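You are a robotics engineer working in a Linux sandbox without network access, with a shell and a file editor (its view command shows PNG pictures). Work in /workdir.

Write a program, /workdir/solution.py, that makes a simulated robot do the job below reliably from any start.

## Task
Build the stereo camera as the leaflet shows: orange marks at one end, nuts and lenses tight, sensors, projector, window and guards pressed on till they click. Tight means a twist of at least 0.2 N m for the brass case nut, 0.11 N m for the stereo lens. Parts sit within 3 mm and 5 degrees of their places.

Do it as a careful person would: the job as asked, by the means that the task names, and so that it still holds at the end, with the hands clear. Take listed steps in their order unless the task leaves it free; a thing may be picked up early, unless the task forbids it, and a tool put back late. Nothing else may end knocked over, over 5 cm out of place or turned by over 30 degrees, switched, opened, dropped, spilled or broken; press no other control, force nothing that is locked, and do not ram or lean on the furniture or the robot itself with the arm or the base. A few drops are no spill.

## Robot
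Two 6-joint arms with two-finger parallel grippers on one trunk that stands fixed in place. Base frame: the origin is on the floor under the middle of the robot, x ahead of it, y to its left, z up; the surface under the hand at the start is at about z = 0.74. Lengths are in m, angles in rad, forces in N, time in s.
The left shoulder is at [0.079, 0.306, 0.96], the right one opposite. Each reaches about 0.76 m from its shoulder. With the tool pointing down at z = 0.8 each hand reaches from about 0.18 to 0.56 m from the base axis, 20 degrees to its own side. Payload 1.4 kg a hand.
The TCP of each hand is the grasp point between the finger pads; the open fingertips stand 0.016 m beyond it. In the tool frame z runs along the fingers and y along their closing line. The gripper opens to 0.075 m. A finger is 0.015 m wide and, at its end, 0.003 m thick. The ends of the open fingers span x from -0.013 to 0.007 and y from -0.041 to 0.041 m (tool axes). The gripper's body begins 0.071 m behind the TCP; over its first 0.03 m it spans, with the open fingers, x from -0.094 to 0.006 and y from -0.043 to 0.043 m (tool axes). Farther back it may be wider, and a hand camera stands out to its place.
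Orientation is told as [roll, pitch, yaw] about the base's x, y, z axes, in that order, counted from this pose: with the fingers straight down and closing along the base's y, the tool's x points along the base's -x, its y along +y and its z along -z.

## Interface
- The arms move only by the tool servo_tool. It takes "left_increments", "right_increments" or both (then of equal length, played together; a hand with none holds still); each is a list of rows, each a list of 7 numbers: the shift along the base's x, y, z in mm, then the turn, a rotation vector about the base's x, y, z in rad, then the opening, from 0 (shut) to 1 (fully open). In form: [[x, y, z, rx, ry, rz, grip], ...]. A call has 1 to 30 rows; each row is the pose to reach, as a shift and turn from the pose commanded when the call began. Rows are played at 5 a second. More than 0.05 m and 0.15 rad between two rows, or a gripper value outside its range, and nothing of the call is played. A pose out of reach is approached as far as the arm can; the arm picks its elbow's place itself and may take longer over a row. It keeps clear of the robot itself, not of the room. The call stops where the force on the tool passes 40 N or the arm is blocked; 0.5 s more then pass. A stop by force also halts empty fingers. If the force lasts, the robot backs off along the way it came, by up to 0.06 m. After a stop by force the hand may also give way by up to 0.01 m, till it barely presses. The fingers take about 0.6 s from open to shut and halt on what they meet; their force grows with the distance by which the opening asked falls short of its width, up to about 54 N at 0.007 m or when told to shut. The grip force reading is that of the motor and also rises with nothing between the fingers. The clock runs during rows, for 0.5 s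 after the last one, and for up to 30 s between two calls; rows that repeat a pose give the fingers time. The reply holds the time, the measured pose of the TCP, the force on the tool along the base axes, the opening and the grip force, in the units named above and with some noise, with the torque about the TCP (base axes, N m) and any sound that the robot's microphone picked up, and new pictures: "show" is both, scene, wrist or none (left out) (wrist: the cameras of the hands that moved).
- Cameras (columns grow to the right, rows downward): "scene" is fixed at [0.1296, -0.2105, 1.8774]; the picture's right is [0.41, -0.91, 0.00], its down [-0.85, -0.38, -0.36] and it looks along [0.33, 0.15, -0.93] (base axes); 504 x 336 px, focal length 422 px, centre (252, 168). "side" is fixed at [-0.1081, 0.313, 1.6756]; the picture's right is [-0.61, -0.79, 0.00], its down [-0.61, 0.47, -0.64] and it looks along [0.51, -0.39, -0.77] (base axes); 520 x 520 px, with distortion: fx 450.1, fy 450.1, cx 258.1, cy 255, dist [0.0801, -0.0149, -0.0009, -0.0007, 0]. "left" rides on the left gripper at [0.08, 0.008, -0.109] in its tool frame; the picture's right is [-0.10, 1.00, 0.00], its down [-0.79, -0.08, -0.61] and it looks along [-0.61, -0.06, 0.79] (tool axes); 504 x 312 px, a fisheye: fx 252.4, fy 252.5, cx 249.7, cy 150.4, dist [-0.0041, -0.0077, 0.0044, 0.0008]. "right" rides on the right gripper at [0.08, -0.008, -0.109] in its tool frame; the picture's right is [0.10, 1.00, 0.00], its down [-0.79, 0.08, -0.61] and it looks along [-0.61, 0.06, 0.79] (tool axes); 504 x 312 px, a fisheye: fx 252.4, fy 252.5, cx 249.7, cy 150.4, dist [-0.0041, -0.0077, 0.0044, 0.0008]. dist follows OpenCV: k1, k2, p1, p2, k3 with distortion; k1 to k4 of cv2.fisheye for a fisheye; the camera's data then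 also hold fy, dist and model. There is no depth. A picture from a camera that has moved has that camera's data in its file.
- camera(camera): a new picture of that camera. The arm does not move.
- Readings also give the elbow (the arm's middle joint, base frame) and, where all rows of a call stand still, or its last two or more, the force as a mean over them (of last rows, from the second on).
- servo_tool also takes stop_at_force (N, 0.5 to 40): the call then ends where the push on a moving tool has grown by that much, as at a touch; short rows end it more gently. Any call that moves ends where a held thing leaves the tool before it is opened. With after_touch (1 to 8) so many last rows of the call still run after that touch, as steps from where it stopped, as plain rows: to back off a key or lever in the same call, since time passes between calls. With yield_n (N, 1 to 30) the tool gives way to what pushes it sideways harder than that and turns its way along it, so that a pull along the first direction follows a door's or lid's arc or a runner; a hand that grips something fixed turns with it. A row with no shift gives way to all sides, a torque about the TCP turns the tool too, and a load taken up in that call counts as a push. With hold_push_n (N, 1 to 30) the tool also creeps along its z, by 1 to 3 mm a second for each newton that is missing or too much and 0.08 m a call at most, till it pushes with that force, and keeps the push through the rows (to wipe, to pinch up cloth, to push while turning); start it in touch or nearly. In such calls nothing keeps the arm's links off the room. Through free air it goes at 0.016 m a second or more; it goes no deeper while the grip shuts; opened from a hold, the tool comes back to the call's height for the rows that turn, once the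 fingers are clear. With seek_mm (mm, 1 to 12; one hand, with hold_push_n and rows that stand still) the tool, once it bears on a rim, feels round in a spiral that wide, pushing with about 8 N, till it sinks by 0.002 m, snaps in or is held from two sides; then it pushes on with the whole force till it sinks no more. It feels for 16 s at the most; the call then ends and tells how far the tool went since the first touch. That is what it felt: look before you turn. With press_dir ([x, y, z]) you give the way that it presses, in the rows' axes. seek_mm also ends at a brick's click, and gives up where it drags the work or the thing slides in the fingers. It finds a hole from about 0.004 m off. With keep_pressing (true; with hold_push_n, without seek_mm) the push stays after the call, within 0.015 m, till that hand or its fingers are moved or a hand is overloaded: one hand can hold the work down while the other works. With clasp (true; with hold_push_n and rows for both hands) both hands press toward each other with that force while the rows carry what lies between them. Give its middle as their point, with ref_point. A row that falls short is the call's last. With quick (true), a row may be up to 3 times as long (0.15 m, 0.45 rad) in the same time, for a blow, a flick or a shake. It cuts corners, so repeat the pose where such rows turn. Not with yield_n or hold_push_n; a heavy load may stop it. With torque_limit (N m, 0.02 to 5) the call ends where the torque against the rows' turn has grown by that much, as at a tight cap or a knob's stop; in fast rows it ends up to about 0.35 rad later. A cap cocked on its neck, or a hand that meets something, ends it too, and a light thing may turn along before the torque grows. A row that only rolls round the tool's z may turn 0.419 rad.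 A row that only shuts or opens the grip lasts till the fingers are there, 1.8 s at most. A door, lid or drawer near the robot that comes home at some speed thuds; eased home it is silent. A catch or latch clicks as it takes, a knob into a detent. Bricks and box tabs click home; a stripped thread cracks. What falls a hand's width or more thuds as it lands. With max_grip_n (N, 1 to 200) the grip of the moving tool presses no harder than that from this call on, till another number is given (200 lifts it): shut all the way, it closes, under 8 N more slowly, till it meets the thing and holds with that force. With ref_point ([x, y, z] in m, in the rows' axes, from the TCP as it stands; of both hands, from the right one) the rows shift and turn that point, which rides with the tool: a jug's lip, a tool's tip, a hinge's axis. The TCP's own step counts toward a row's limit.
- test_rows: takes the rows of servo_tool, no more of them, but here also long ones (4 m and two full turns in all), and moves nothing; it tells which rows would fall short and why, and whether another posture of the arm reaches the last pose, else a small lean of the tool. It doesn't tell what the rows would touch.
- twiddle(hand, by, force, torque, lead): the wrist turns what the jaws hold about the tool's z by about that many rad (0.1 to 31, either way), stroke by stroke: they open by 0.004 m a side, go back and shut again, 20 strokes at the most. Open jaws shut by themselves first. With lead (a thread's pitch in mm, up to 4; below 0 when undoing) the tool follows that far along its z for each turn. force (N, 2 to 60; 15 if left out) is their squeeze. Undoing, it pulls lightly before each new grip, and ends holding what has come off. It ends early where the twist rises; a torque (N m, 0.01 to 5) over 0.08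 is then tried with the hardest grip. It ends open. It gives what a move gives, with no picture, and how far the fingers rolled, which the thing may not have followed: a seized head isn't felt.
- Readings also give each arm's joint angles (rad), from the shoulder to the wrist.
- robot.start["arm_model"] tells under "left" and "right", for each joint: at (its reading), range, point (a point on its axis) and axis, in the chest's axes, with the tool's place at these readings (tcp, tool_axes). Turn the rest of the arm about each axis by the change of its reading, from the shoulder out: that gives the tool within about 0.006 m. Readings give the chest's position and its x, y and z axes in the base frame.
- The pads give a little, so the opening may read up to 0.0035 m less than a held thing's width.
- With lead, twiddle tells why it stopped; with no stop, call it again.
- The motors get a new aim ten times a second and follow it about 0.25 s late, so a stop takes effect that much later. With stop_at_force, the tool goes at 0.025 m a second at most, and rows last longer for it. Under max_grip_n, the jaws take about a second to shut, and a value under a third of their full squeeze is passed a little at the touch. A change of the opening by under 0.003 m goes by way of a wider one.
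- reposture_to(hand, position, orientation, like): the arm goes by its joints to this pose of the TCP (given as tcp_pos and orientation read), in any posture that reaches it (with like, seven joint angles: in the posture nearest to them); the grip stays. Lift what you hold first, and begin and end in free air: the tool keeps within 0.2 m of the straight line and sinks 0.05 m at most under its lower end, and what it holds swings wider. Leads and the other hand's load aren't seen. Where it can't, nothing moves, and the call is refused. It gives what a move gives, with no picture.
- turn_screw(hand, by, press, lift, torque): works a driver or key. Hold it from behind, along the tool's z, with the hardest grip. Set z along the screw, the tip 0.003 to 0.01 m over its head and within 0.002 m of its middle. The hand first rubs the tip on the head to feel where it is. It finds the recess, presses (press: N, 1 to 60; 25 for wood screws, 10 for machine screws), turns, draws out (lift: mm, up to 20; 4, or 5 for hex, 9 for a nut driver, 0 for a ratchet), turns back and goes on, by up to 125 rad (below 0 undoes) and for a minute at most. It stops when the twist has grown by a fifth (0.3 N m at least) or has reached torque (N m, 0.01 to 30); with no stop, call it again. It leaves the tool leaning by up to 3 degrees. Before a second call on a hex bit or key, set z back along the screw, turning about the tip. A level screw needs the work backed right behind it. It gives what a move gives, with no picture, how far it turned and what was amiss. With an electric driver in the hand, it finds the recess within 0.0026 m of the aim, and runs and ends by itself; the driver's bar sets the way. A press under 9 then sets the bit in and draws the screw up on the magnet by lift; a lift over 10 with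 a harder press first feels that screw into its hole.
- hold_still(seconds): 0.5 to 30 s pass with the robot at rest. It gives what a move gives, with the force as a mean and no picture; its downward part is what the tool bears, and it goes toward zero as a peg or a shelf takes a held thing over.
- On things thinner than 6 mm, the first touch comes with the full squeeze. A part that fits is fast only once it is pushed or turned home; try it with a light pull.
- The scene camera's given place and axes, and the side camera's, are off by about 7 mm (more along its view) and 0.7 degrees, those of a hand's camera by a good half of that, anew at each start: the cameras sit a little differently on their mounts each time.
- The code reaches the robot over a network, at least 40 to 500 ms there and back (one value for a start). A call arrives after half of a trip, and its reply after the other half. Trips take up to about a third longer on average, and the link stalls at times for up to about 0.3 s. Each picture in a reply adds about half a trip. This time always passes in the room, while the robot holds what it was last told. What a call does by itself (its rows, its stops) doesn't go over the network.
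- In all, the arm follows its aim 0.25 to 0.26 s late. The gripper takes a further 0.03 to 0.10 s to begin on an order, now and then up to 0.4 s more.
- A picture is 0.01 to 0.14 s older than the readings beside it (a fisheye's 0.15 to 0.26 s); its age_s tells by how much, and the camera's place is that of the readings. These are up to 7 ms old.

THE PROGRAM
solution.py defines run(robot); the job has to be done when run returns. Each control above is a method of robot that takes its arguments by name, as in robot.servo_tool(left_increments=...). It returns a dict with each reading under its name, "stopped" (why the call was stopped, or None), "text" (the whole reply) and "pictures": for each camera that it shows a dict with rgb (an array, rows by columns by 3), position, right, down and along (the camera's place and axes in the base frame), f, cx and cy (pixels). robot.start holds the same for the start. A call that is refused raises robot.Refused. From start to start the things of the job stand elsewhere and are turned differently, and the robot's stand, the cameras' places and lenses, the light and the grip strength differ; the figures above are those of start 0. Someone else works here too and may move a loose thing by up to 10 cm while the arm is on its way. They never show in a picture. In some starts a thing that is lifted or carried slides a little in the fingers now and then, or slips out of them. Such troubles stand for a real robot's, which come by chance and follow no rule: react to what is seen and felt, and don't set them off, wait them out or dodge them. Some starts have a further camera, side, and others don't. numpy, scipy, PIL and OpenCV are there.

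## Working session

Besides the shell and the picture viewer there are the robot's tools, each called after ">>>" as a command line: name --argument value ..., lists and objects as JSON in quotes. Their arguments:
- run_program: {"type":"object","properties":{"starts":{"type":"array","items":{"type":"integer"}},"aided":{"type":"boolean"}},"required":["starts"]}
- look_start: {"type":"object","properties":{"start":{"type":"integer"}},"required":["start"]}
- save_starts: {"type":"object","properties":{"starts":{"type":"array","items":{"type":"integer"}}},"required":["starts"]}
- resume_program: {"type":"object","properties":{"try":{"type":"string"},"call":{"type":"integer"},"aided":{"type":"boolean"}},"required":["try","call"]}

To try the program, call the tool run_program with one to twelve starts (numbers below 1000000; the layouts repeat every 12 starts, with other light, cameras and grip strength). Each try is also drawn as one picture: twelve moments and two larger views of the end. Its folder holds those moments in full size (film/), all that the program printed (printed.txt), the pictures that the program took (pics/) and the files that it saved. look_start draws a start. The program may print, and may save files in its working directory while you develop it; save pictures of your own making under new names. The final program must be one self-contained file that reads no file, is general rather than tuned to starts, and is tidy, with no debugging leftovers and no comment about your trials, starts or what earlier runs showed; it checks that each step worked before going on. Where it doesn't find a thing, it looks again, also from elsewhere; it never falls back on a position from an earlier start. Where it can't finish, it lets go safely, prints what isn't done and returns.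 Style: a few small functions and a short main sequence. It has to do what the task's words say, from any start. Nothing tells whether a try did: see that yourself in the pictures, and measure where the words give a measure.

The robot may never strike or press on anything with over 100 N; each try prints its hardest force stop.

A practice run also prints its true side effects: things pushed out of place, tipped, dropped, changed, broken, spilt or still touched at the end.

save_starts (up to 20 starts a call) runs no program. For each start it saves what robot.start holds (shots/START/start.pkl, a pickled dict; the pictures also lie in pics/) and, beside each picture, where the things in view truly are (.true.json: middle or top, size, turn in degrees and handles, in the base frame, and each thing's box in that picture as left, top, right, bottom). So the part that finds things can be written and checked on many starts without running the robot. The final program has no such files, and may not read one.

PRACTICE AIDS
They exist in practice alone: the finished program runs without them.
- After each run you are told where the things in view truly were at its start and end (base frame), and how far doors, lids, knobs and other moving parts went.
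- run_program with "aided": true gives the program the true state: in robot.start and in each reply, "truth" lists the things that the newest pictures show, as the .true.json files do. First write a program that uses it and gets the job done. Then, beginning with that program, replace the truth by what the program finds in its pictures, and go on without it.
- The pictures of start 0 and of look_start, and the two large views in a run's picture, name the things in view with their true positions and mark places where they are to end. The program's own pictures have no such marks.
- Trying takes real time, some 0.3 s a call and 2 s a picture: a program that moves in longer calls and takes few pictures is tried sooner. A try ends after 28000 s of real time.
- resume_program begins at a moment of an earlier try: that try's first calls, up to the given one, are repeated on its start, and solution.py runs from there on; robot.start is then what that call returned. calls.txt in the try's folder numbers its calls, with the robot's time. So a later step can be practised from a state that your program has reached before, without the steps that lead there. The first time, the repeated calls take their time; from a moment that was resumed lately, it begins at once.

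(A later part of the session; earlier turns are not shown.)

```bash
cd /workdir; cat dev/src/h_job.py
```

```text
# ---------------------------------------------------------------- picking up and setting down

STOP_YAWS = {"board": range(0, 360, 15), "shell": range(0, 360, 15), "sensor": [0, 30, 60]}


def straddle(cell, arm, thing, tool):
    """Brings the open fingers down round a thing from above it, to the pose that tool() gives."""
    top = apply(thing.pose, thing.model.outline)[:, 2].max() - apply(tool(), FINGER)[:, 2].min()

    def over(up):
        return shifted(tool(), UP * up)

    arm.glide(over(top + 0.012), rest=3, look=True)
    if cell.look(arm).get(thing) == 0 and thing.parent is None and not thing.quarters:
        cell.forget(thing)
        raise Moved(f"the {thing.kind} is no longer where it lay")
    arm.settle(lambda: over(top + 0.006), 1.5 * MM)
    arm.nudge(difference(arm.pose, over(0.005)))
    arm.nudge(difference(arm.pose, over(0)), rest=3, look=True)
    cell.look(arm)
    arm.settle(tool, 2 * MM, 2)
    if np.linalg.norm(apply(arm.pose, PAD) - apply(tool(), PAD)) > 7 * MM:
        raise Trouble(f"the fingers don't get round the {thing.kind}")


def pick_up(cell, carry):
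    """Takes a loose thing and lifts it."""
    _, thing, arm, grip, taking, leaving = carry
    planned, arm.opening = thing.position, min(FULL_OPENING, grip.width + 16 * MM)
    cell.visit(arm, shifted(thing.pose @ taking, UP * HOVER))
    if not (cell.scan(arm).get(thing) or thing.quarters) or thing not in cell.things:
        cell.forget(thing)
        raise Moved(f"the {thing.kind} is no longer where it lay")
    tool, others = thing.pose @ taking, cell.others(thing)
    if np.linalg.norm(thing.position - planned) > 0.02 or clearance(hand_points(grip.width + 5 * MM), tool, others) < 0:
        raise Moved(f"the {thing.kind} doesn't lie as it seemed to")
    arm.opening = min(FULL_OPENING, roomy_opening(tool, grip.width, 4 * MM, others))
    straddle(cell, arm, thing, lambda: thing.pose @ taking)
    arm.set_opening(0, 3, max_grip_n=200)
    if abs(arm.width + MM - grip.width) > 3 * MM:
        arm.set_opening(grip.width + 16 * MM, 2)
        cell.forget(thing)
        raise Trouble(f"the fingers didn't close on the {thing.kind}")
    arm.hold(thing, taking, leaving)
    arm.glide(shifted(arm.pose, UP * 0.04), speed=0.07, rest=3, look=True)
    cell.look(arm)


def let_go(cell, arm):
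    """Opens round the held thing, which then counts as loose, and lifts the hand clear."""
    thing, opening = arm.held, roomy_opening(arm.pose, arm.held_width + MM, 2.5 * MM, cell.others(arm.held))
    arm.held = None
    arm.glide(arm.pose, speed=0.02, push=1.5, rest=1)
    thing.hand_to(None)
    arm.set_opening(opening, 3)
    if arm.width < opening - 1.2 * MM:  # the fingers press on the part's neighbours, and would lift them
        arm.set_opening(arm.width - 0.5 * MM, 3)
    arm.glide(shifted(arm.pose, UP * 0.05), rest=3, look=True)


def set_down(cell, arm, place):
    """Puts the held thing on the table."""
    thing = arm.held

    def over(up):
        return shifted(place, UP * up) @ inverse(thing.local)

    cell.visit(arm, over(HOVER))
    cell.scan(arm)
    if min(clearance(thing.model.footprint, place, cell.others(thing)) - 5 * MM,
           clearance(hand_points(arm.width), over(0), cell.others(thing)) + MM) < 0:
        raise Moved("something lies where the part was to be set down")
    arm.glide(over(0.015), rest=3, look=True)
    cell.look(arm)
    arm.glide(over(0), speed=0.04, push=2.5, rest=3)
    let_go(cell, arm)
    thing.put(None, slid(place, thing.pose), on_table(3, 30, place))
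    if cell.look(arm).get(thing) == 0:
        cell.fallen.add(thing.kind)


def put_aside(cell, arm):
    """Sets the held thing down at a near free place."""
    thing = arm.held
    quarters = np.argmin([(thing.model.resting(k) @ inverse(thing.local))[2, 2] for k in range(3)]) if thing.kind in cell.fallen else 0
    for _ in range(3):
        places = cell.free_places(thing, range(0, 360, 15), quarters)
        tools = places @ inverse(thing.local)
        value = merit(arm, tools, arm.held_width + 12 * MM, cell.others(thing)) - np.linalg.norm(tools[:, :3, 3] - arm.pose[:3, 3], axis=1)
        with contextlib.suppress(Moved):
            return set_down(cell, arm, places[value.argmax()])
    raise Trouble("there is no place to set the part down")


def way_up(cell, holds):
    """Where to carry a fallen part to have it a quarter turn nearer to upright, or first to where that can be done."""
    goals, stops = (cell.free_places(holds.thing, range(0, 360, 30) if k == 1 else [0], k, 0.05)
                    for k in holds.thing.quarters - np.array([1, 0]))
    last = holds.rate(goals, 12 * MM, holds.obstacles)[0]
    value = np.minimum(holds.first, last).max(0)
    if value.max() > 0.25:
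        return goals[np.argmax(value + 0.2 * last.max(0) - holds.detour(goals))]
    return holds.stopover(stops, last.max(1, keepdims=True))[1]


def next_carry(cell, seat):
    """The best way to take a part toward its seat, and the place on the table where it has to stop, if any."""
    things = cell.loose(seat.step.kind)
    things = [thing for thing in things if seat.is_under(thing)] or [thing for thing in things if not thing.quarters] or things
    options = [Holds(cell.arms, thing, cell.others(thing)) for thing in things]
    carry, holds = max(((holds.carry(*holds.rate_seat(seat)), holds) for holds in options), key=lambda pair: pair[0].merit)
    if carry.thing.quarters:
        place = way_up(cell, holds)
    elif carry.merit < 0.3:
        value, place = holds.stopover(cell.free_places(carry.thing, STOP_YAWS.get(seat.step.kind, [0])), holds.rate_seat(seat)[0])
        place = place if value > carry.merit + 0.15 else None
    else:
        place = None
    return (carry, None) if place is None else (holds.carry(*holds.rate_place(place)), place)


def fetch(cell, seat):
    """Gets a part into a hand that can take it to the seat, by way of stops on the table if need be."""
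    kind = seat.step.kind
    for _ in range(10):
        cell.find(kind)
        carry, place = next_carry(cell, seat)
        if carry.merit < -0.3:
            cell.forget(carry.thing)
            raise Trouble(f"the {kind} is out of reach")
        try:
            pick_up(cell, carry)
            if place is None:
                return carry.arm
            set_down(cell, carry.arm, place)
        except Moved:
            cell.fallen.add(kind)
            free_hands(cell)
    raise Trouble(f"the {kind} can't be picked up")


def free_hands(cell):
    for arm in cell.arms:
        if arm.held:
            with contextlib.suppress(Slipped):
                put_aside(cell, arm)
        for thing in cell.things[:]:
            if thing.parent is arm:
                cell.forget(thing)


# ---------------------------------------------------------------- fitting a part

# A part's seat lies at x and z on its base; on the way down the part has to pass rims this high above it (mm).
Step = collections.namedtuple("Step", "kind base x z rims turns clicks torque", defaults=([0], False, None))
WIGGLE, SWEEP = [0, -0.12, 0.12, 0], np.linspace(-0.8, 0.8, 13)
STEPS = [
    Step("board", "plate", 0, 17.3, [42.7]),
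    *[Step("sensor", "board", e * LENS_X, 1.7, [5.6], [0, 0.05, -0.05, 0], True) for e in ENDS],
    Step("projector", "board", 0, 1.7, [5.6], SWEEP, True),
    *[Step("spacer", "plate", e * STUD_X, 19.3, [40.7], WIGGLE) for e in ENDS],
    Step("shell", "plate", 0, 14.3, [20]),
    *[Step("nut", "plate", e * STUD_X, 44.5, [15.5], WIGGLE, torque=0.2) for e in ENDS],
    *[Step("lens", "shell", e * LENS_X, 32.6, [5.6], WIGGLE, torque=0.11) for e in ENDS],
    Step("window", "shell", 0, 25.7, [4.8], WIGGLE, True),
    *[Step("guard", "shell", e * LENS_X, 30.5, [41, 7.5], WIGGLE, True) for e in ENDS],
]
THREAD_LENGTH = {"nut": 5.3 * MM, "lens": 3.2 * MM}
# Tries to get past a rim: how far beside the seat to aim (mm), and how hard to land (N).
LANDINGS = [(0, 0, 3), (0, 0, 4), (0, 0, 6), (1.2, 0, 4), (-1.2, 0, 4), (0, 1.2, 4), (0, -1.2, 4)]
SEAT_VIEWS = np.array([[-0.04, 0.04, 0.14, -0.2, 0.2], [-0.03, 0.05, 0.11, -0.8, 0.35]])  # from the seat


class Seat:
    """The place of one step's part on what is built so far."""

    def __init__(self, cell, step):
        self.step, self.base, self.long = step, cell.the(step.base), step.kind in LONG_KINDS
        self.local, self.thread = upright([step.x * MM, 0, step.z * MM]), THREAD_LENGTH.get(step.kind, 0)
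        self.holes = np.array([[e * STUD_X * MM, 0, 0] for e in ENDS]) * self.long
        self.hover = HOVER + 0.012 * self.long

    @property
    def pose(self):
        return self.base.pose @ self.local

    def offsets(self, thing):
        """How far the thing's holes are from their places."""
        return apply(inverse(self.pose) @ thing.pose, self.holes) - self.holes

    def height(self, thing):
        return self.offsets(thing)[:, 2].max()

    def is_under(self, thing, tolerance=0.015):
        return np.abs(self.offsets(thing)[:, :2]).max() < tolerance

    def tool(self, thing, up, turn=0.0, aside=(0, 0)):
        """Where the hand holds the thing this high over the seat."""
        return self.pose @ upright([*aside, up], turn) @ inverse(thing.local)

    def assume(self, thing, up):
        """Takes the thing to sit this high over the seat, within the play that it has there."""
        thing.put(self.base, shifted(self.local, UP * up), spread([0.7, 0.7, 0.3], [2, 2, 6 if self.long else 30]))


def try_entry(cell, arm, seat, rim, turns, aside, push):
    """Lines the held part up just over a rim, lands it, and twists it there. Returns whether it sank in."""
    thing, goal = arm.held, lambda up: seat.tool(thing, rim + up, turns[0], aside)
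    arm.glide(goal(0.008))
    arm.glide(goal(0.003), rest=3, look=True)
    cell.look(arm)
    arm.settle(lambda: goal(0.004), MM if seat.long else 0.6 * MM, 7, apply(thing.local, seat.holes))
    start = seat.offsets(thing)[:, 2].mean()
    bias = difference(arm.command_for(goal(start - rim)), arm.command) * [1, 1, 0, 1, 1, 1]

    def command(up, turn, force):
        return stepped(arm.command_for(seat.tool(thing, up, turn, aside), force), bias)

    path = [command(up, turns[0], 0) for up in np.linspace(start, rim - MM, 4)[1:]]
    path += [command(rim - MM, turns[0], force) for force in range(1, push + 1)]
    for turn in [*turns[1:], None]:
        arm.play(path + path[-1:] * 2, look=True)
        cell.look(arm)
        sunk = seat.height(thing) < max(rim - 1.8 * MM, seat.thread + 1.7 * MM)
        if sunk and seat.is_under(thing, 4 * MM) or arm.clicked or seat.thread and abs(arm.torque) > 0.3:
            return True
        if sunk:
            break
        if turn is not None:
            bias[:2] += 0.6 * (apply(seat.pose, [*aside, 0]) - thing.position)[:2]
            path = straight(arm.command, command(rim - MM, turn, 0.8 * push), 1, 0.06)
    return False


def push_home(cell, arm, seat):
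    """Slides the entered part down and presses it, harder and harder if it is to click."""
    thing, clicks = arm.held, seat.step.clicks
    turn = 0 if seat.long or thing.kind == "sensor" else yaw_of(inverse(seat.pose) @ thing.pose)
    if seat.height(thing) > seat.thread + 0.006:
        arm.glide(seat.tool(thing, seat.thread + 0.002, turn), speed=0.03)
    for push in (5, 8, 12, 16, 20) if clicks else (2.5, 5):
        arm.glide(seat.tool(thing, seat.thread, turn), speed=0.04, push=push, rest=3, look=True)
        cell.look(arm)
        if arm.adrift or (arm.clicked if clicks else seat.height(thing) < seat.thread + (3.5 if seat.long else 2.2) * MM):
            break
    if push > 3 and not arm.adrift:
        arm.glide(arm.pose, speed=0.03, push=3, rest=1)


def hover_over(cell, arm, seat):
    """Holds the part over its seat. Where it hides all that is built, the hand first looks past it."""
    cell.visit(arm, seat.tool(arm.held, seat.hover))
    found = cell.look(arm)
    if not found.get(seat.base) and not found.get(cell.the("plate")):
        arm.glide(shifted(seat.tool(arm.held, seat.hover), [-0.06, 0, 0]), rest=3, look=True)
        cell.look(arm)
        arm.glide(seat.tool(arm.held, seat.hover), rest=2)


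def insert(cell, arm, seat):
    """Brings the held part onto its seat."""
    thing, rims = arm.held, [rim * MM for rim in seat.step.rims]
    turns = [turn for turn in seat.step.turns if abs(turn) < 0.3 or ease(arm, seat.tool(thing, rims[0] + 0.008, turn)) > 0
             and clearance(hand_points(arm.held_width + 3 * MM), seat.tool(thing, 0, turn), cell.others(thing)) > 0]
    hover_over(cell, arm, seat)
    arm.clicked, misfits = False, 0
    for count, (x, y, push) in enumerate(LANDINGS):
        aside, push = np.array([x, y]) * MM * (1.6 if seat.long else 1), min(push, 4) if seat.long else push
        if arm.adrift:
            rims = [rim * MM for rim in seat.step.rims]
            hover_over(cell, arm, seat)
        while try_entry(cell, arm, seat, rims[0], turns, aside, push):
            if len(rims) > 1:
                rims.pop(0)
                continue
            push_home(cell, arm, seat)
            if arm.clicked or not seat.step.clicks:
                return
            misfits += 1
            break
        if misfits > 1 or count > 1 and len(turns) < len(seat.step.turns):
            break
        turns.reverse()
    raise Trouble(f"the {thing.kind} doesn't go onto its seat")


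def screw_down(cell, thing, seat, torque):
    """Turns a nut or lens, stroke by stroke, until it resists with this torque. Returns how far the hand turned it."""
    arm, tilt, first, last = widest_stroke(cell.arms, thing.kind, seat.pose[:3, 3], cell.others(thing))
    grip, turned = GRIPS[thing.kind][0], 0.0

    def at(yaw):
        return shifted(grip.tool(yaw, tilt), thing.position - UP * min(0, seat.height(thing)))

    arm.opening = grip.width + 9 * MM
    cell.visit(arm, shifted(at(first), UP * (thing.model.height - grip.tips + 0.015)))
    cell.look(arm)
    straddle(cell, arm, thing, lambda: at(first))
    while turned < 60:
        arm.set_opening(0, 1, max_grip_n=50 if thing.kind == "nut" else 35)
        yaws = np.linspace(first, last, 1 + math.ceil((first - last) / 0.135))
        if abs(arm.width + MM - grip.width) < 4 * MM:
            arm.follow(map(at, yaws[1:]), push=3 if turned < 5 else 1.5, rest=1, torque_limit=torque)
        turned += first - stance_of(arm.hand, arm.pose)[3]
        thing.loosen(spread([0.1, 0.1, 1], 1))
        slipped = abs(arm.width + MM - grip.width) > 4 * MM
        if slipped or arm.adrift:
            arm.set_opening(grip.width + 9 * MM, 2, max_grip_n=200)
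            if slipped:
                raise Trouble(f"the fingers didn't hold the {thing.kind}")
            return turned
        arm.glide(arm.pose)
        arm.opening = grip.width + 9 * MM
        back = [last, last, *(last + (first - last) * gently((first - last) / 0.27))]
        arm.follow(map(at, back), rest=2, quick=True, look=True, max_grip_n=200)
        cell.look(arm)
        arm.settle(lambda: at(first), 3 * MM, 2)
    raise Trouble(f"the {thing.kind} turns without getting tight")


def tighten(cell, thing, seat):
    """Screws the part down until, taken anew, it hardly yields to well over its torque."""
    for _ in range(5):
        if screw_down(cell, thing, seat, seat.step.torque + 0.1) < 0.7 and seat.height(thing) < 2.5 * MM:
            return seat.assume(thing, 0)
    raise Trouble(f"the {thing.kind} doesn't get tight")


def is_seated(cell, arm, thing, seat, least=0.0):
    """Whether the part is seen on its seat, by at least this score. In doubt, the hand looks from other sides."""
    for view in [None] * (not seat.long) + list(SEAT_VIEWS):
        seat.assume(thing, seat.thread)
        found = cell.look(arm) if view is None else cell.view_from(arm, shifted(mirrored(arm, view), seat.pose[:3, 3]), cell.look)
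        if (found.get(thing) or 0) > least and np.abs(seat.offsets(thing) - UP * seat.thread).max() < 2.5 * MM:
            seat.assume(thing, seat.thread)
            return True
    thing.hand_to(None)
    if (found.get(thing) or 0) <= least:
        cell.forget(thing)
    return False


def place_part(cell, seat):
    """Fetches a part and leaves it on its seat."""
    arm = fetch(cell, seat)
    thing, least = arm.held, 0.0
    try:
        insert(cell, arm, seat)
        let_go(cell, arm)
    except Slipped:
        if not seat.is_under(thing):
            raise
        least = 0.75
    if not is_seated(cell, arm, thing, seat, least):
        raise Trouble(f"the {thing.kind} doesn't sit on its seat")
    if seat.step.clicks and not arm.clicked:
        thing.hand_to(None)
        raise Trouble(f"the {thing.kind} hasn't clicked")
    thing.fast = True
    return thing


def persist(cell, kind, action, *arguments):
    """Does something, and after a mishap begins it anew with empty hands, in another way if there is one."""
    for arm in cell.arms:
        arm.mishaps.clear()
    for tries_left in range(5, -1, -1):
        try:
            free_hands(cell)
            if tries_left == 3 and cell.the("plate"):
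                for arm in cell.arms:
                    cell.locate(arm)
            return action(cell, *arguments)
        except Trouble as trouble:
            cell.fallen.add(kind)
            if not isinstance(trouble, Slipped):
                cell.busy.mishaps.append(cell.busy.pose)
            if not tries_left:
                raise


def fit(cell, step):
    """Carries out one step of the leaflet."""
    seat = Seat(cell, step)
    thing = persist(cell, step.kind, place_part, seat)
    if step.torque:
        persist(cell, step.kind, tighten, thing, seat)


def run(robot):
    cell, steps = Cell(robot), list(STEPS)
    try:
        persist(cell, "plate", Cell.get_bearings)
        while steps:
            fit(cell, steps[0])
            steps.pop(0)
    except (Trouble, robot.Refused) as trouble:
        print(f"Stopped, as {trouble}. Not fitted: {', '.join(step.kind for step in steps)}.")
    with contextlib.suppress(Trouble, robot.Refused):
        free_hands(cell)
        for arm in cell.arms:
            cell.park(arm)
```

```bash
cd /workdir; cat dev/src/e_arm.py dev/src/e_find.py
```

```text
# ---------------------------------------------------------------- moving an arm

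STIFFNESS = np.array([80, 80, 80, 10, 10, 10])  # of the joints, N m per rad
FRICTION = np.array([3, 8, 8, 8, 5, 5]) * MM  # how far each joint may rest off its command, rad
SWAYING_ELBOW = 0.6  # with its elbow straighter than this, an arm sways for seconds
WEIGHTS = {"shell": 3.0, "board": 0.5}


def read_pose(reply, hand):
    R = Rotation.from_euler("xyz", reply[hand + "_orientation"]).as_matrix()
    return pose(R @ TOOL_DOWN, reply[hand + "_tcp_pos"])


def read_joints(reply, hand):
    fine = backward(hand, read_pose(reply, hand))
    coarse = np.delete(reply[hand + "_joint angles"], 2)
    return fine if np.abs(fine - coarse).max() < 0.01 else coarse


def camera_pose(data):
    U, _, V = np.linalg.svd(np.array([data["right"], data["down"], data["along"]], float).T)
    return pose(U @ V, data["position"])


def straight(A, B, shift=0.03, turn=0.12):
    """Poses from just after A to B, no farther apart than the given shift and turn."""
    step = difference(A, B)
    count = math.ceil(max(np.linalg.norm(step[:3]) / shift, np.linalg.norm(step[3:]) / turn, 1))
    return [stepped(A, step * k / count) for k in range(1, count + 1)]


def downward(point, force):
    """A downward force at a point, as force and moment about the base's origin."""
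    return np.r_[-force * UP, np.cross(point, -force * UP)]


def stance_of(hand, T):
    """A tool pose as x, y, z, yaw and tilt."""
    reach = bearing(hand, T[:3, 3])
    yaw = reach + wrapped(math.atan2(-T[0, 1], T[1, 1]) - reach)
    return np.r_[T[:3, 3], yaw, math.atan2(T[0, 2] * math.cos(yaw) + T[1, 2] * math.sin(yaw), -T[2, 2])]


def pose_of(stance):
    return tool_pose(stance[..., :3], stance[..., 3], stance[..., 4])


class Arm(Linkage):
    """An arm with its hand camera. Poses are true ones unless they are called commands."""

    def __init__(self, robot, belief, hand):
        super().__init__(belief, hand, read_joints(robot.start, hand))
        self.robot, self.opening, self.held, self.held_width = robot, FULL_OPENING, None, 0.0
        self.adrift = self.calibrated = self.clicked = False
        self.mishaps = []
        self.command = read_pose(robot.start, hand)
        self.take(robot.start)
        mount = inverse(self.reading) @ camera_pose(robot.start["pictures"][hand])
        self.camera = Thing(belief, "camera", self, mount, spread([2.5, 2.5, 5], 5))
        self.fingers = Thing(belief, "fingers", self, np.eye(4), spread(0, 0))

    def take(self, reply):
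        hand, self.reply = self.hand, reply
        self.reading, self.width = read_pose(reply, hand), reply[hand + "_gripper_width"]
        self.torque = reply[hand + "_wrist_torque"][2]
        joints = read_joints(reply, hand)
        self.lag = backward(hand, self.command) - joints
        self.read(joints, self.lag - np.clip(self.lag, -FRICTION, FRICTION))

    def command_for(self, T, push=0.0, torque=0.0):
        """The command that holds the tool and its load at T, pushing down and twisting about the vertical."""
        joints, load = self.joints_for(T), downward(apply(T, PAD), push) + np.r_[0, 0, 0, torque * UP]
        if self.held:
            load -= downward((T @ self.held.local)[:3, 3], WEIGHTS.get(self.held.kind, 0.25))
        return forward(self.hand, joints + load @ forward(self.hand, joints)[1] / STIFFNESS)[0]

    def play(self, commands, look=False, **options):
        """Plays commands, kept within the joints' ranges, and goes no further after a stop."""
        rows = [self.command]
        for command in commands:
            command = forward(self.hand, np.clip(backward(self.hand, command), JOINT_LOW, JOINT_HIGH))[0]
            rows += straight(rows[-1], command, 0.045, 0.42 if options.get("quick") else 0.14)
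        if look and backward(self.hand, np.array(rows))[:, 2].min() < SWAYING_ELBOW:
            rows += rows[-1:] * 12
        for first in range(1, len(rows), 30):
            steps = [difference(self.command, row) * [1000, 1000, 1000, 1, 1, 1] for row in rows[first:first + 30]]
            reply = self.robot.servo_tool(
                **{self.hand + "_increments": [[*step.tolist(), self.opening / FULL_OPENING] for step in steps]},
                show="wrist" if look and first + 30 >= len(rows) else "none", **options)
            cut_short = bool(reply["stopped"]) or "out of reach" in reply["text"]
            self.command = read_pose(reply, self.hand) if cut_short else rows[first:first + 30][-1]
            self.take(reply)
            self.adrift |= cut_short
            for sound in re.findall("snap|pop", reply.get("heard") or ""):
                self.clicked = sound == "snap"
            if self.held and self.width < self.held_width - 5 * MM:
                kind, self.held = self.held.kind, None
                raise Slipped(f"the {kind} slipped out of the fingers")
            if cut_short:
                break

    def find_command(self):
        """After a stop the command is known only roughly. Shaken free of friction, the arm shows where it is."""
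        joints = backward(self.hand, self.command)
        self.play([forward(self.hand, joints + size * FRICTION)[0] for size in np.repeat([-2, 1.5, -1, 0.5, 0], 2)])
        self.command, self.adrift = self.command_for(self.pose), False

    def follow(self, poses, rest=0, push=0.0, **options):
        commands = [self.command_for(T, push) for T in poses]
        self.play(commands + commands[-1:] * rest, **options)

    def glide(self, T, speed=0.1, rest=0, push=0.0, **options):
        goal = self.command_for(T, push)
        self.play(straight(self.command, goal, speed / 5) + [goal] * rest, **options)

    def nudge(self, step, speed=0.05, rest=1, **options):
        """Changes the command by a step, so that how far the soft joints lag behind it doesn't matter."""
        goal = stepped(self.command, step)
        self.play(straight(self.command, goal, speed / 5) + [goal] * rest, **options)

    def settle(self, goal, tolerance, tries=4, points=PAD[None]):
        """Edges up to a pose until these points of the tool are, sideways, within the tolerance of their places."""
        for _ in range(tries):
            misses = apply(goal(), points) - apply(self.pose, points)
            caught = np.linalg.norm(difference(self.command_for(self.pose), self.command)[:3]) > 0.015
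            if caught or np.abs(misses * [1, 1, 0.3]).max() < tolerance:
                break
            self.nudge(np.r_[misses.mean(0) * [0.7, 0.7, 0.3], difference(self.pose, goal())[3:] * [0.3, 0.3, 0.6]])

    def hold(self, thing, taking, leaving):
        """The jaws have closed on a thing and squared it up. By its symmetry, it counts as held in the leaving way."""
        pad = upright(PAD)
        slide = untwist(inverse(self.pose @ pad) @ thing.pose @ taking @ pad) * [1, 0, 1, 0, 1, 0]
        thing.put(self, pad @ twist(slide) @ inverse(leaving @ pad), 0)
        thing.loosen(thing.in_pads(1, 25))
        self.held, self.held_width = thing, self.width

    def set_opening(self, opening, rest=1, **options):
        self.opening = float(np.clip(opening, 0, FULL_OPENING))
        self.play([self.command] * rest, **options)

    def picture(self):
        shots = self.reply.get("pictures") or {}
        data = shots[self.hand] if self.hand in shots else self.robot.camera(camera=self.hand)["pictures"][self.hand]
        return Picture(data, self.camera)

    def calibrate_camera(self):
        """Finds how the camera sits on its mount from where the open fingers show."""
        picture, rows = self.picture(), self.belief.relative_rows(self.fingers, self.camera)
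        match = Match(picture, lambda T: finger_edges(picture, self.width, T), inverse(self.camera.local),
                      2 * rows @ self.belief.covariance @ rows.T)
        self.calibrated = match.score > 0.7
        if self.calibrated:
            believe(match, self.fingers, spread(0.1, 1))


# ---------------------------------------------------------------- finding things anew

WORK_AREA = np.array([[0.16, -0.66], [0.82, 0.66]])
LEAST_QUALITY = {"plate": 0.4, "shell": 0.5, "board": 0.5, "sensor": 0.75, "projector": 0.65, "spacer": 0.42, "nut": 0.5,
                 "window": 0.75, "lens": 0.78, "guard": 0.55}
Sighting = collections.namedtuple("Sighting", "quality kind pose")


def restings(fallen):
    """The ways in which small things can rest; only those of the given kinds may have fallen over."""
    for kind, model in MODELS.items():
        for quarters in range(0 if kind in LONG_KINDS else 1 if kind not in fallen else 2 if kind == "spacer" else 3):
            yaws = range(0, 360, 15) if quarters == 1 else [0, 22, 45, 67] if kind == "sensor" else [0]
            yield from ((kind, model.resting(quarters, math.radians(yaw))) for yaw in yaws)


def correlate(image, template):
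    return cv2.matchTemplate(image.astype(np.float32), template.astype(np.float32), cv2.TM_CCORR)


def explained(seen, valid, drawn, least_shown):
    """For each place of a drawing on an image, which share of the image's difference from the table it explains."""
    weight = (drawn ** 2).sum(-1)
    around = cv2.dilate((weight > 0).astype(np.uint8), np.ones((9, 9)))
    drawn = cv2.GaussianBlur(drawn, (0, 0), 0.8)
    shown = correlate(valid, (drawn ** 2).sum(-1))
    agreement = np.maximum(correlate(seen, drawn), 0)
    gain = np.clip(agreement / (np.abs(shown) + 1), 0.8, 1.25)
    share = gain * (2 * agreement - gain * shown) / (correlate((seen ** 2).sum(-1), around) + 0.02 * weight.sum() + 1)
    return np.where(correlate(valid, weight) > least_shown * weight.sum(), share, -1)


class TableView:
    """A picture as its difference from the bare table, with the light evened out."""

    def __init__(self, picture):
        self.picture, self.camera, self.valid = picture, picture.camera.pose, picture.hidden == 0
        rows, columns = picture.hidden.shape
        self.rays = picture.rays(np.stack(np.meshgrid(np.arange(columns), np.arange(rows)), -1)) @ self.camera[:3, :3].T
        spots = self.spots(self.rays, 0)
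        self.near = ((spots > WORK_AREA[0]) & (spots < WORK_AREA[1])).all(-1) & (self.rays[..., 2] < -0.55) & self.valid
        rgb = cv2.GaussianBlur(picture.rgb.astype(np.float32), (0, 0), 0.6) + 1
        table = np.median(rgb[self.near], axis=0) if self.near.any() else np.array(TABLE_GREY)
        for tolerance, blur in ((0.3, 30), (0.2, 15), (0.12, 10)):
            alike = (np.abs(rgb / table - 1).max(-1, keepdims=True) < tolerance) * np.ones(3, np.float32)
            table = (cv2.GaussianBlur(rgb * alike, (0, 0), blur) + 0.01 * table) / (cv2.GaussianBlur(alike, (0, 0), blur) + 0.01)
        self.seen = (np.minimum(rgb / table, 1.35) - 1) * TABLE_GREY * self.valid[..., None]

    def spots(self, rays, height):
        """Where rays meet the level plane at this height over the table."""
        return self.camera[:2, 3] + rays[..., :2] * (TABLE_Z + height - self.camera[2, 3]) / np.minimum(rays[..., 2:], -1e-6)

    def pixels(self, T, points):
        return self.picture.project(apply(inverse(self.camera) @ T, points))

    def share_shown(self, model, T):
        pixels = self.pixels(T, model.outline)
        x, y = pixels[self.picture.shows(pixels)].round().astype(int).T
        return (self.near & self.valid)[y, x].sum() / len(pixels)

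    def leave_out(self, model, T):
        mask = np.zeros(self.valid.shape, np.uint8)
        cv2.fillConvexPoly(mask, cv2.convexHull(self.pixels(T, model.outline).round().astype(np.int32)), 1)
        self.valid &= cv2.dilate(mask, np.ones((5, 5))) == 0
        self.seen[~self.valid] = 0

    def fit_small(self, kind, resting, pixel, reach, vivid=0):
        """The best place near a pixel for a small thing, which rests as given over the table's origin. Vivid stresses hues."""
        model = MODELS[kind]
        middle = model.middle_at(resting)
        T = shifted(resting, np.r_[self.spots(self.rays[pixel[::-1]], middle[2]) - middle[:2], TABLE_Z])
        outline = self.pixels(T, model.outline)
        (x0, y0), (x1, y1) = (outline.min(0) - 4).astype(int), (outline.max(0) + 6).astype(int)
        rays = self.picture.rays(np.stack(np.meshgrid(np.arange(x0, x1), np.arange(y0, y1)), -1)) @ self.camera[:3, :3].T
        drawn = model.cast(apply(inverse(T), self.camera[:3, 3]), rays.reshape(-1, 3) @ T[:3, :3], T[2, :3])[2] - TABLE_GREY
        crop = np.float32([[1, 0, reach - x0], [0, 1, reach - y0]]), (x1 - x0 + 2 * reach, y1 - y0 + 2 * reach)
        seen, valid = (cv2.warpAffine(image.astype(np.float32), *crop) for image in (self.seen, self.valid))
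        seen, drawn = (image + vivid * (image - image.mean(-1, keepdims=True)) for image in (seen, drawn.reshape(rays.shape)))
        shares = explained(seen, valid, drawn, 0.85)
        y, x = np.array(np.unravel_index(shares.argmax(), shares.shape)) - reach
        moved = self.spots(self.picture.rays([pixel, np.add(pixel, [x, y])]) @ self.camera[:3, :3].T, middle[2])
        return Sighting(shares.max(), kind, shifted(T, np.r_[moved[1] - moved[0], 0]))

    def small_sightings(self, fallen=()):
        """For each spot that stands out from its surroundings, the small thing that fits there best."""
        strength = np.linalg.norm(self.seen, axis=2).astype(np.float32)
        size = 0.01 * self.picture.focal[0] / (self.camera[2, 3] - TABLE_Z)
        spot = cv2.GaussianBlur(strength, (0, 0), 0.6 * size) - cv2.GaussianBlur(strength, (0, 0), 1.8 * size)
        peaks = (spot == cv2.dilate(spot, np.ones((int(2 * size) | 1,) * 2))) & (spot > 5) & self.near & self.valid
        return [max((self.fit_small(*resting, (x, y), int(1.5 * size)) for resting in restings(fallen)), key=lambda s: s.quality)
                for y, x in np.argwhere(peaks)]

    def long_sighting(self, kind, step=0.004):
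        """The best place and turn for a long thing, sought in the picture as seen from straight above."""
        model, spots = MODELS[kind], self.spots(self.rays[self.near], 0)
        half = int(model.radius / step) + 5
        grid = np.stack(np.meshgrid(*map(np.arange, spots.min(0) - half * step, spots.max(0) + half * step, [step] * 2), indexing="ij"), -1)
        top = upright(UP * (TABLE_Z + model.heights[model.half[:, 0] > 0.1, 1].max()))
        pixels = self.pixels(top, np.dstack([grid, np.zeros(grid.shape[:2])])).astype(np.float32)
        valid = cv2.remap((self.near & self.valid).astype(np.float32), pixels, None, cv2.INTER_NEAREST)
        seen = cv2.remap(self.seen.astype(np.float32), pixels, None, cv2.INTER_LINEAR) * valid[..., None]
        rays = np.stack(np.meshgrid(*[np.arange(-half, half + 1) * step] * 2, [-5], indexing="ij"), -1).reshape(-1, 3)
        drawn = (model.cast(5 * UP, rays)[2] - TABLE_GREY).reshape(2 * half + 1, -1, 3)
        sightings = []
        for yaw in range(0, 360, 6):
            turned = cv2.warpAffine(drawn, cv2.getRotationMatrix2D((half, half), yaw, 1), drawn.shape[:2])
            shares = explained(seen, valid, turned, 0.75)
            place = grid[half:, half:][np.unravel_index(shares.argmax(), shares.shape)]
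            sightings.append(Sighting(shares.max(), kind, upright([*place, TABLE_Z], math.radians(yaw))))
        return max(sightings, key=lambda sighting: sighting.quality)

    def shows_mark(self, model, T):
        """Whether the orange mark is seen where it should be, which tells the thing's two ends apart."""
        mark = (model.colour == ORANGE).all(1).argmax()
        pixels = self.pixels(T, [[model.middle[mark, 0], y * MM, model.heights[mark, 1]] for y in range(-16, 17, 4)])
        x, y = pixels[self.picture.shows(pixels)].round().astype(int).T
        return (self.seen[y, x, 0] - self.seen[y, x, 2] > 80).sum() > 3

    def match(self, sighting):
        _, kind, T = sighting
        return Match(self.picture, lambda at: visible_edges(self.picture, MODELS[kind], at, []), inverse(self.camera) @ T,
                     spread([6, 6, 10], 40) if kind in LONG_KINDS else spread(2, 30) + on_table(0, 100, T))

    def confirm(self, sighting):
        """The match of the sighted thing's edges, or None where the picture doesn't bear the sighting out."""
        if sighting.quality < LEAST_QUALITY[sighting.kind]:
            return None
        match = self.match(sighting)
        marked = sighting.kind not in LONG_KINDS or self.shows_mark(MODELS[sighting.kind], self.camera @ match.T)
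        return match if match.score > 0.72 and marked else None


def identify(views, spot):
    """The small thing near a spot that fits all the views best, however it rests, as sighted in the last view."""
    pixels = [tuple(view.pixels(upright(spot), np.zeros(3)).astype(int).clip(0, np.array(view.valid.shape[::-1]) - 1)) for view in views]
    fits = [[view.fit_small(*resting, pixel, 16, 2) for view, pixel in zip(views, pixels)] for resting in restings(MODELS)]
    shares = np.array([[max(sighting.quality, 0) for sighting in fit] for fit in fits]).mean(1)
    standing = np.array([lean_of(fit[0].pose) < 0.1 for fit in fits])
    tried = [*np.argsort(-shares)[:8], np.argmax(shares * standing)]
    scores, counts = np.array([[(m.score, m.count) for m in map(TableView.match, views, fits[i])] for i in tried]).mean(1).T
    qualities = (2 * shares[tried] + scores * (counts / max(*counts, 1)) ** 0.3) / 3 + 0.015 * standing[tried]
    return fits[tried[qualities.argmax()]][-1]._replace(quality=qualities.max())
```

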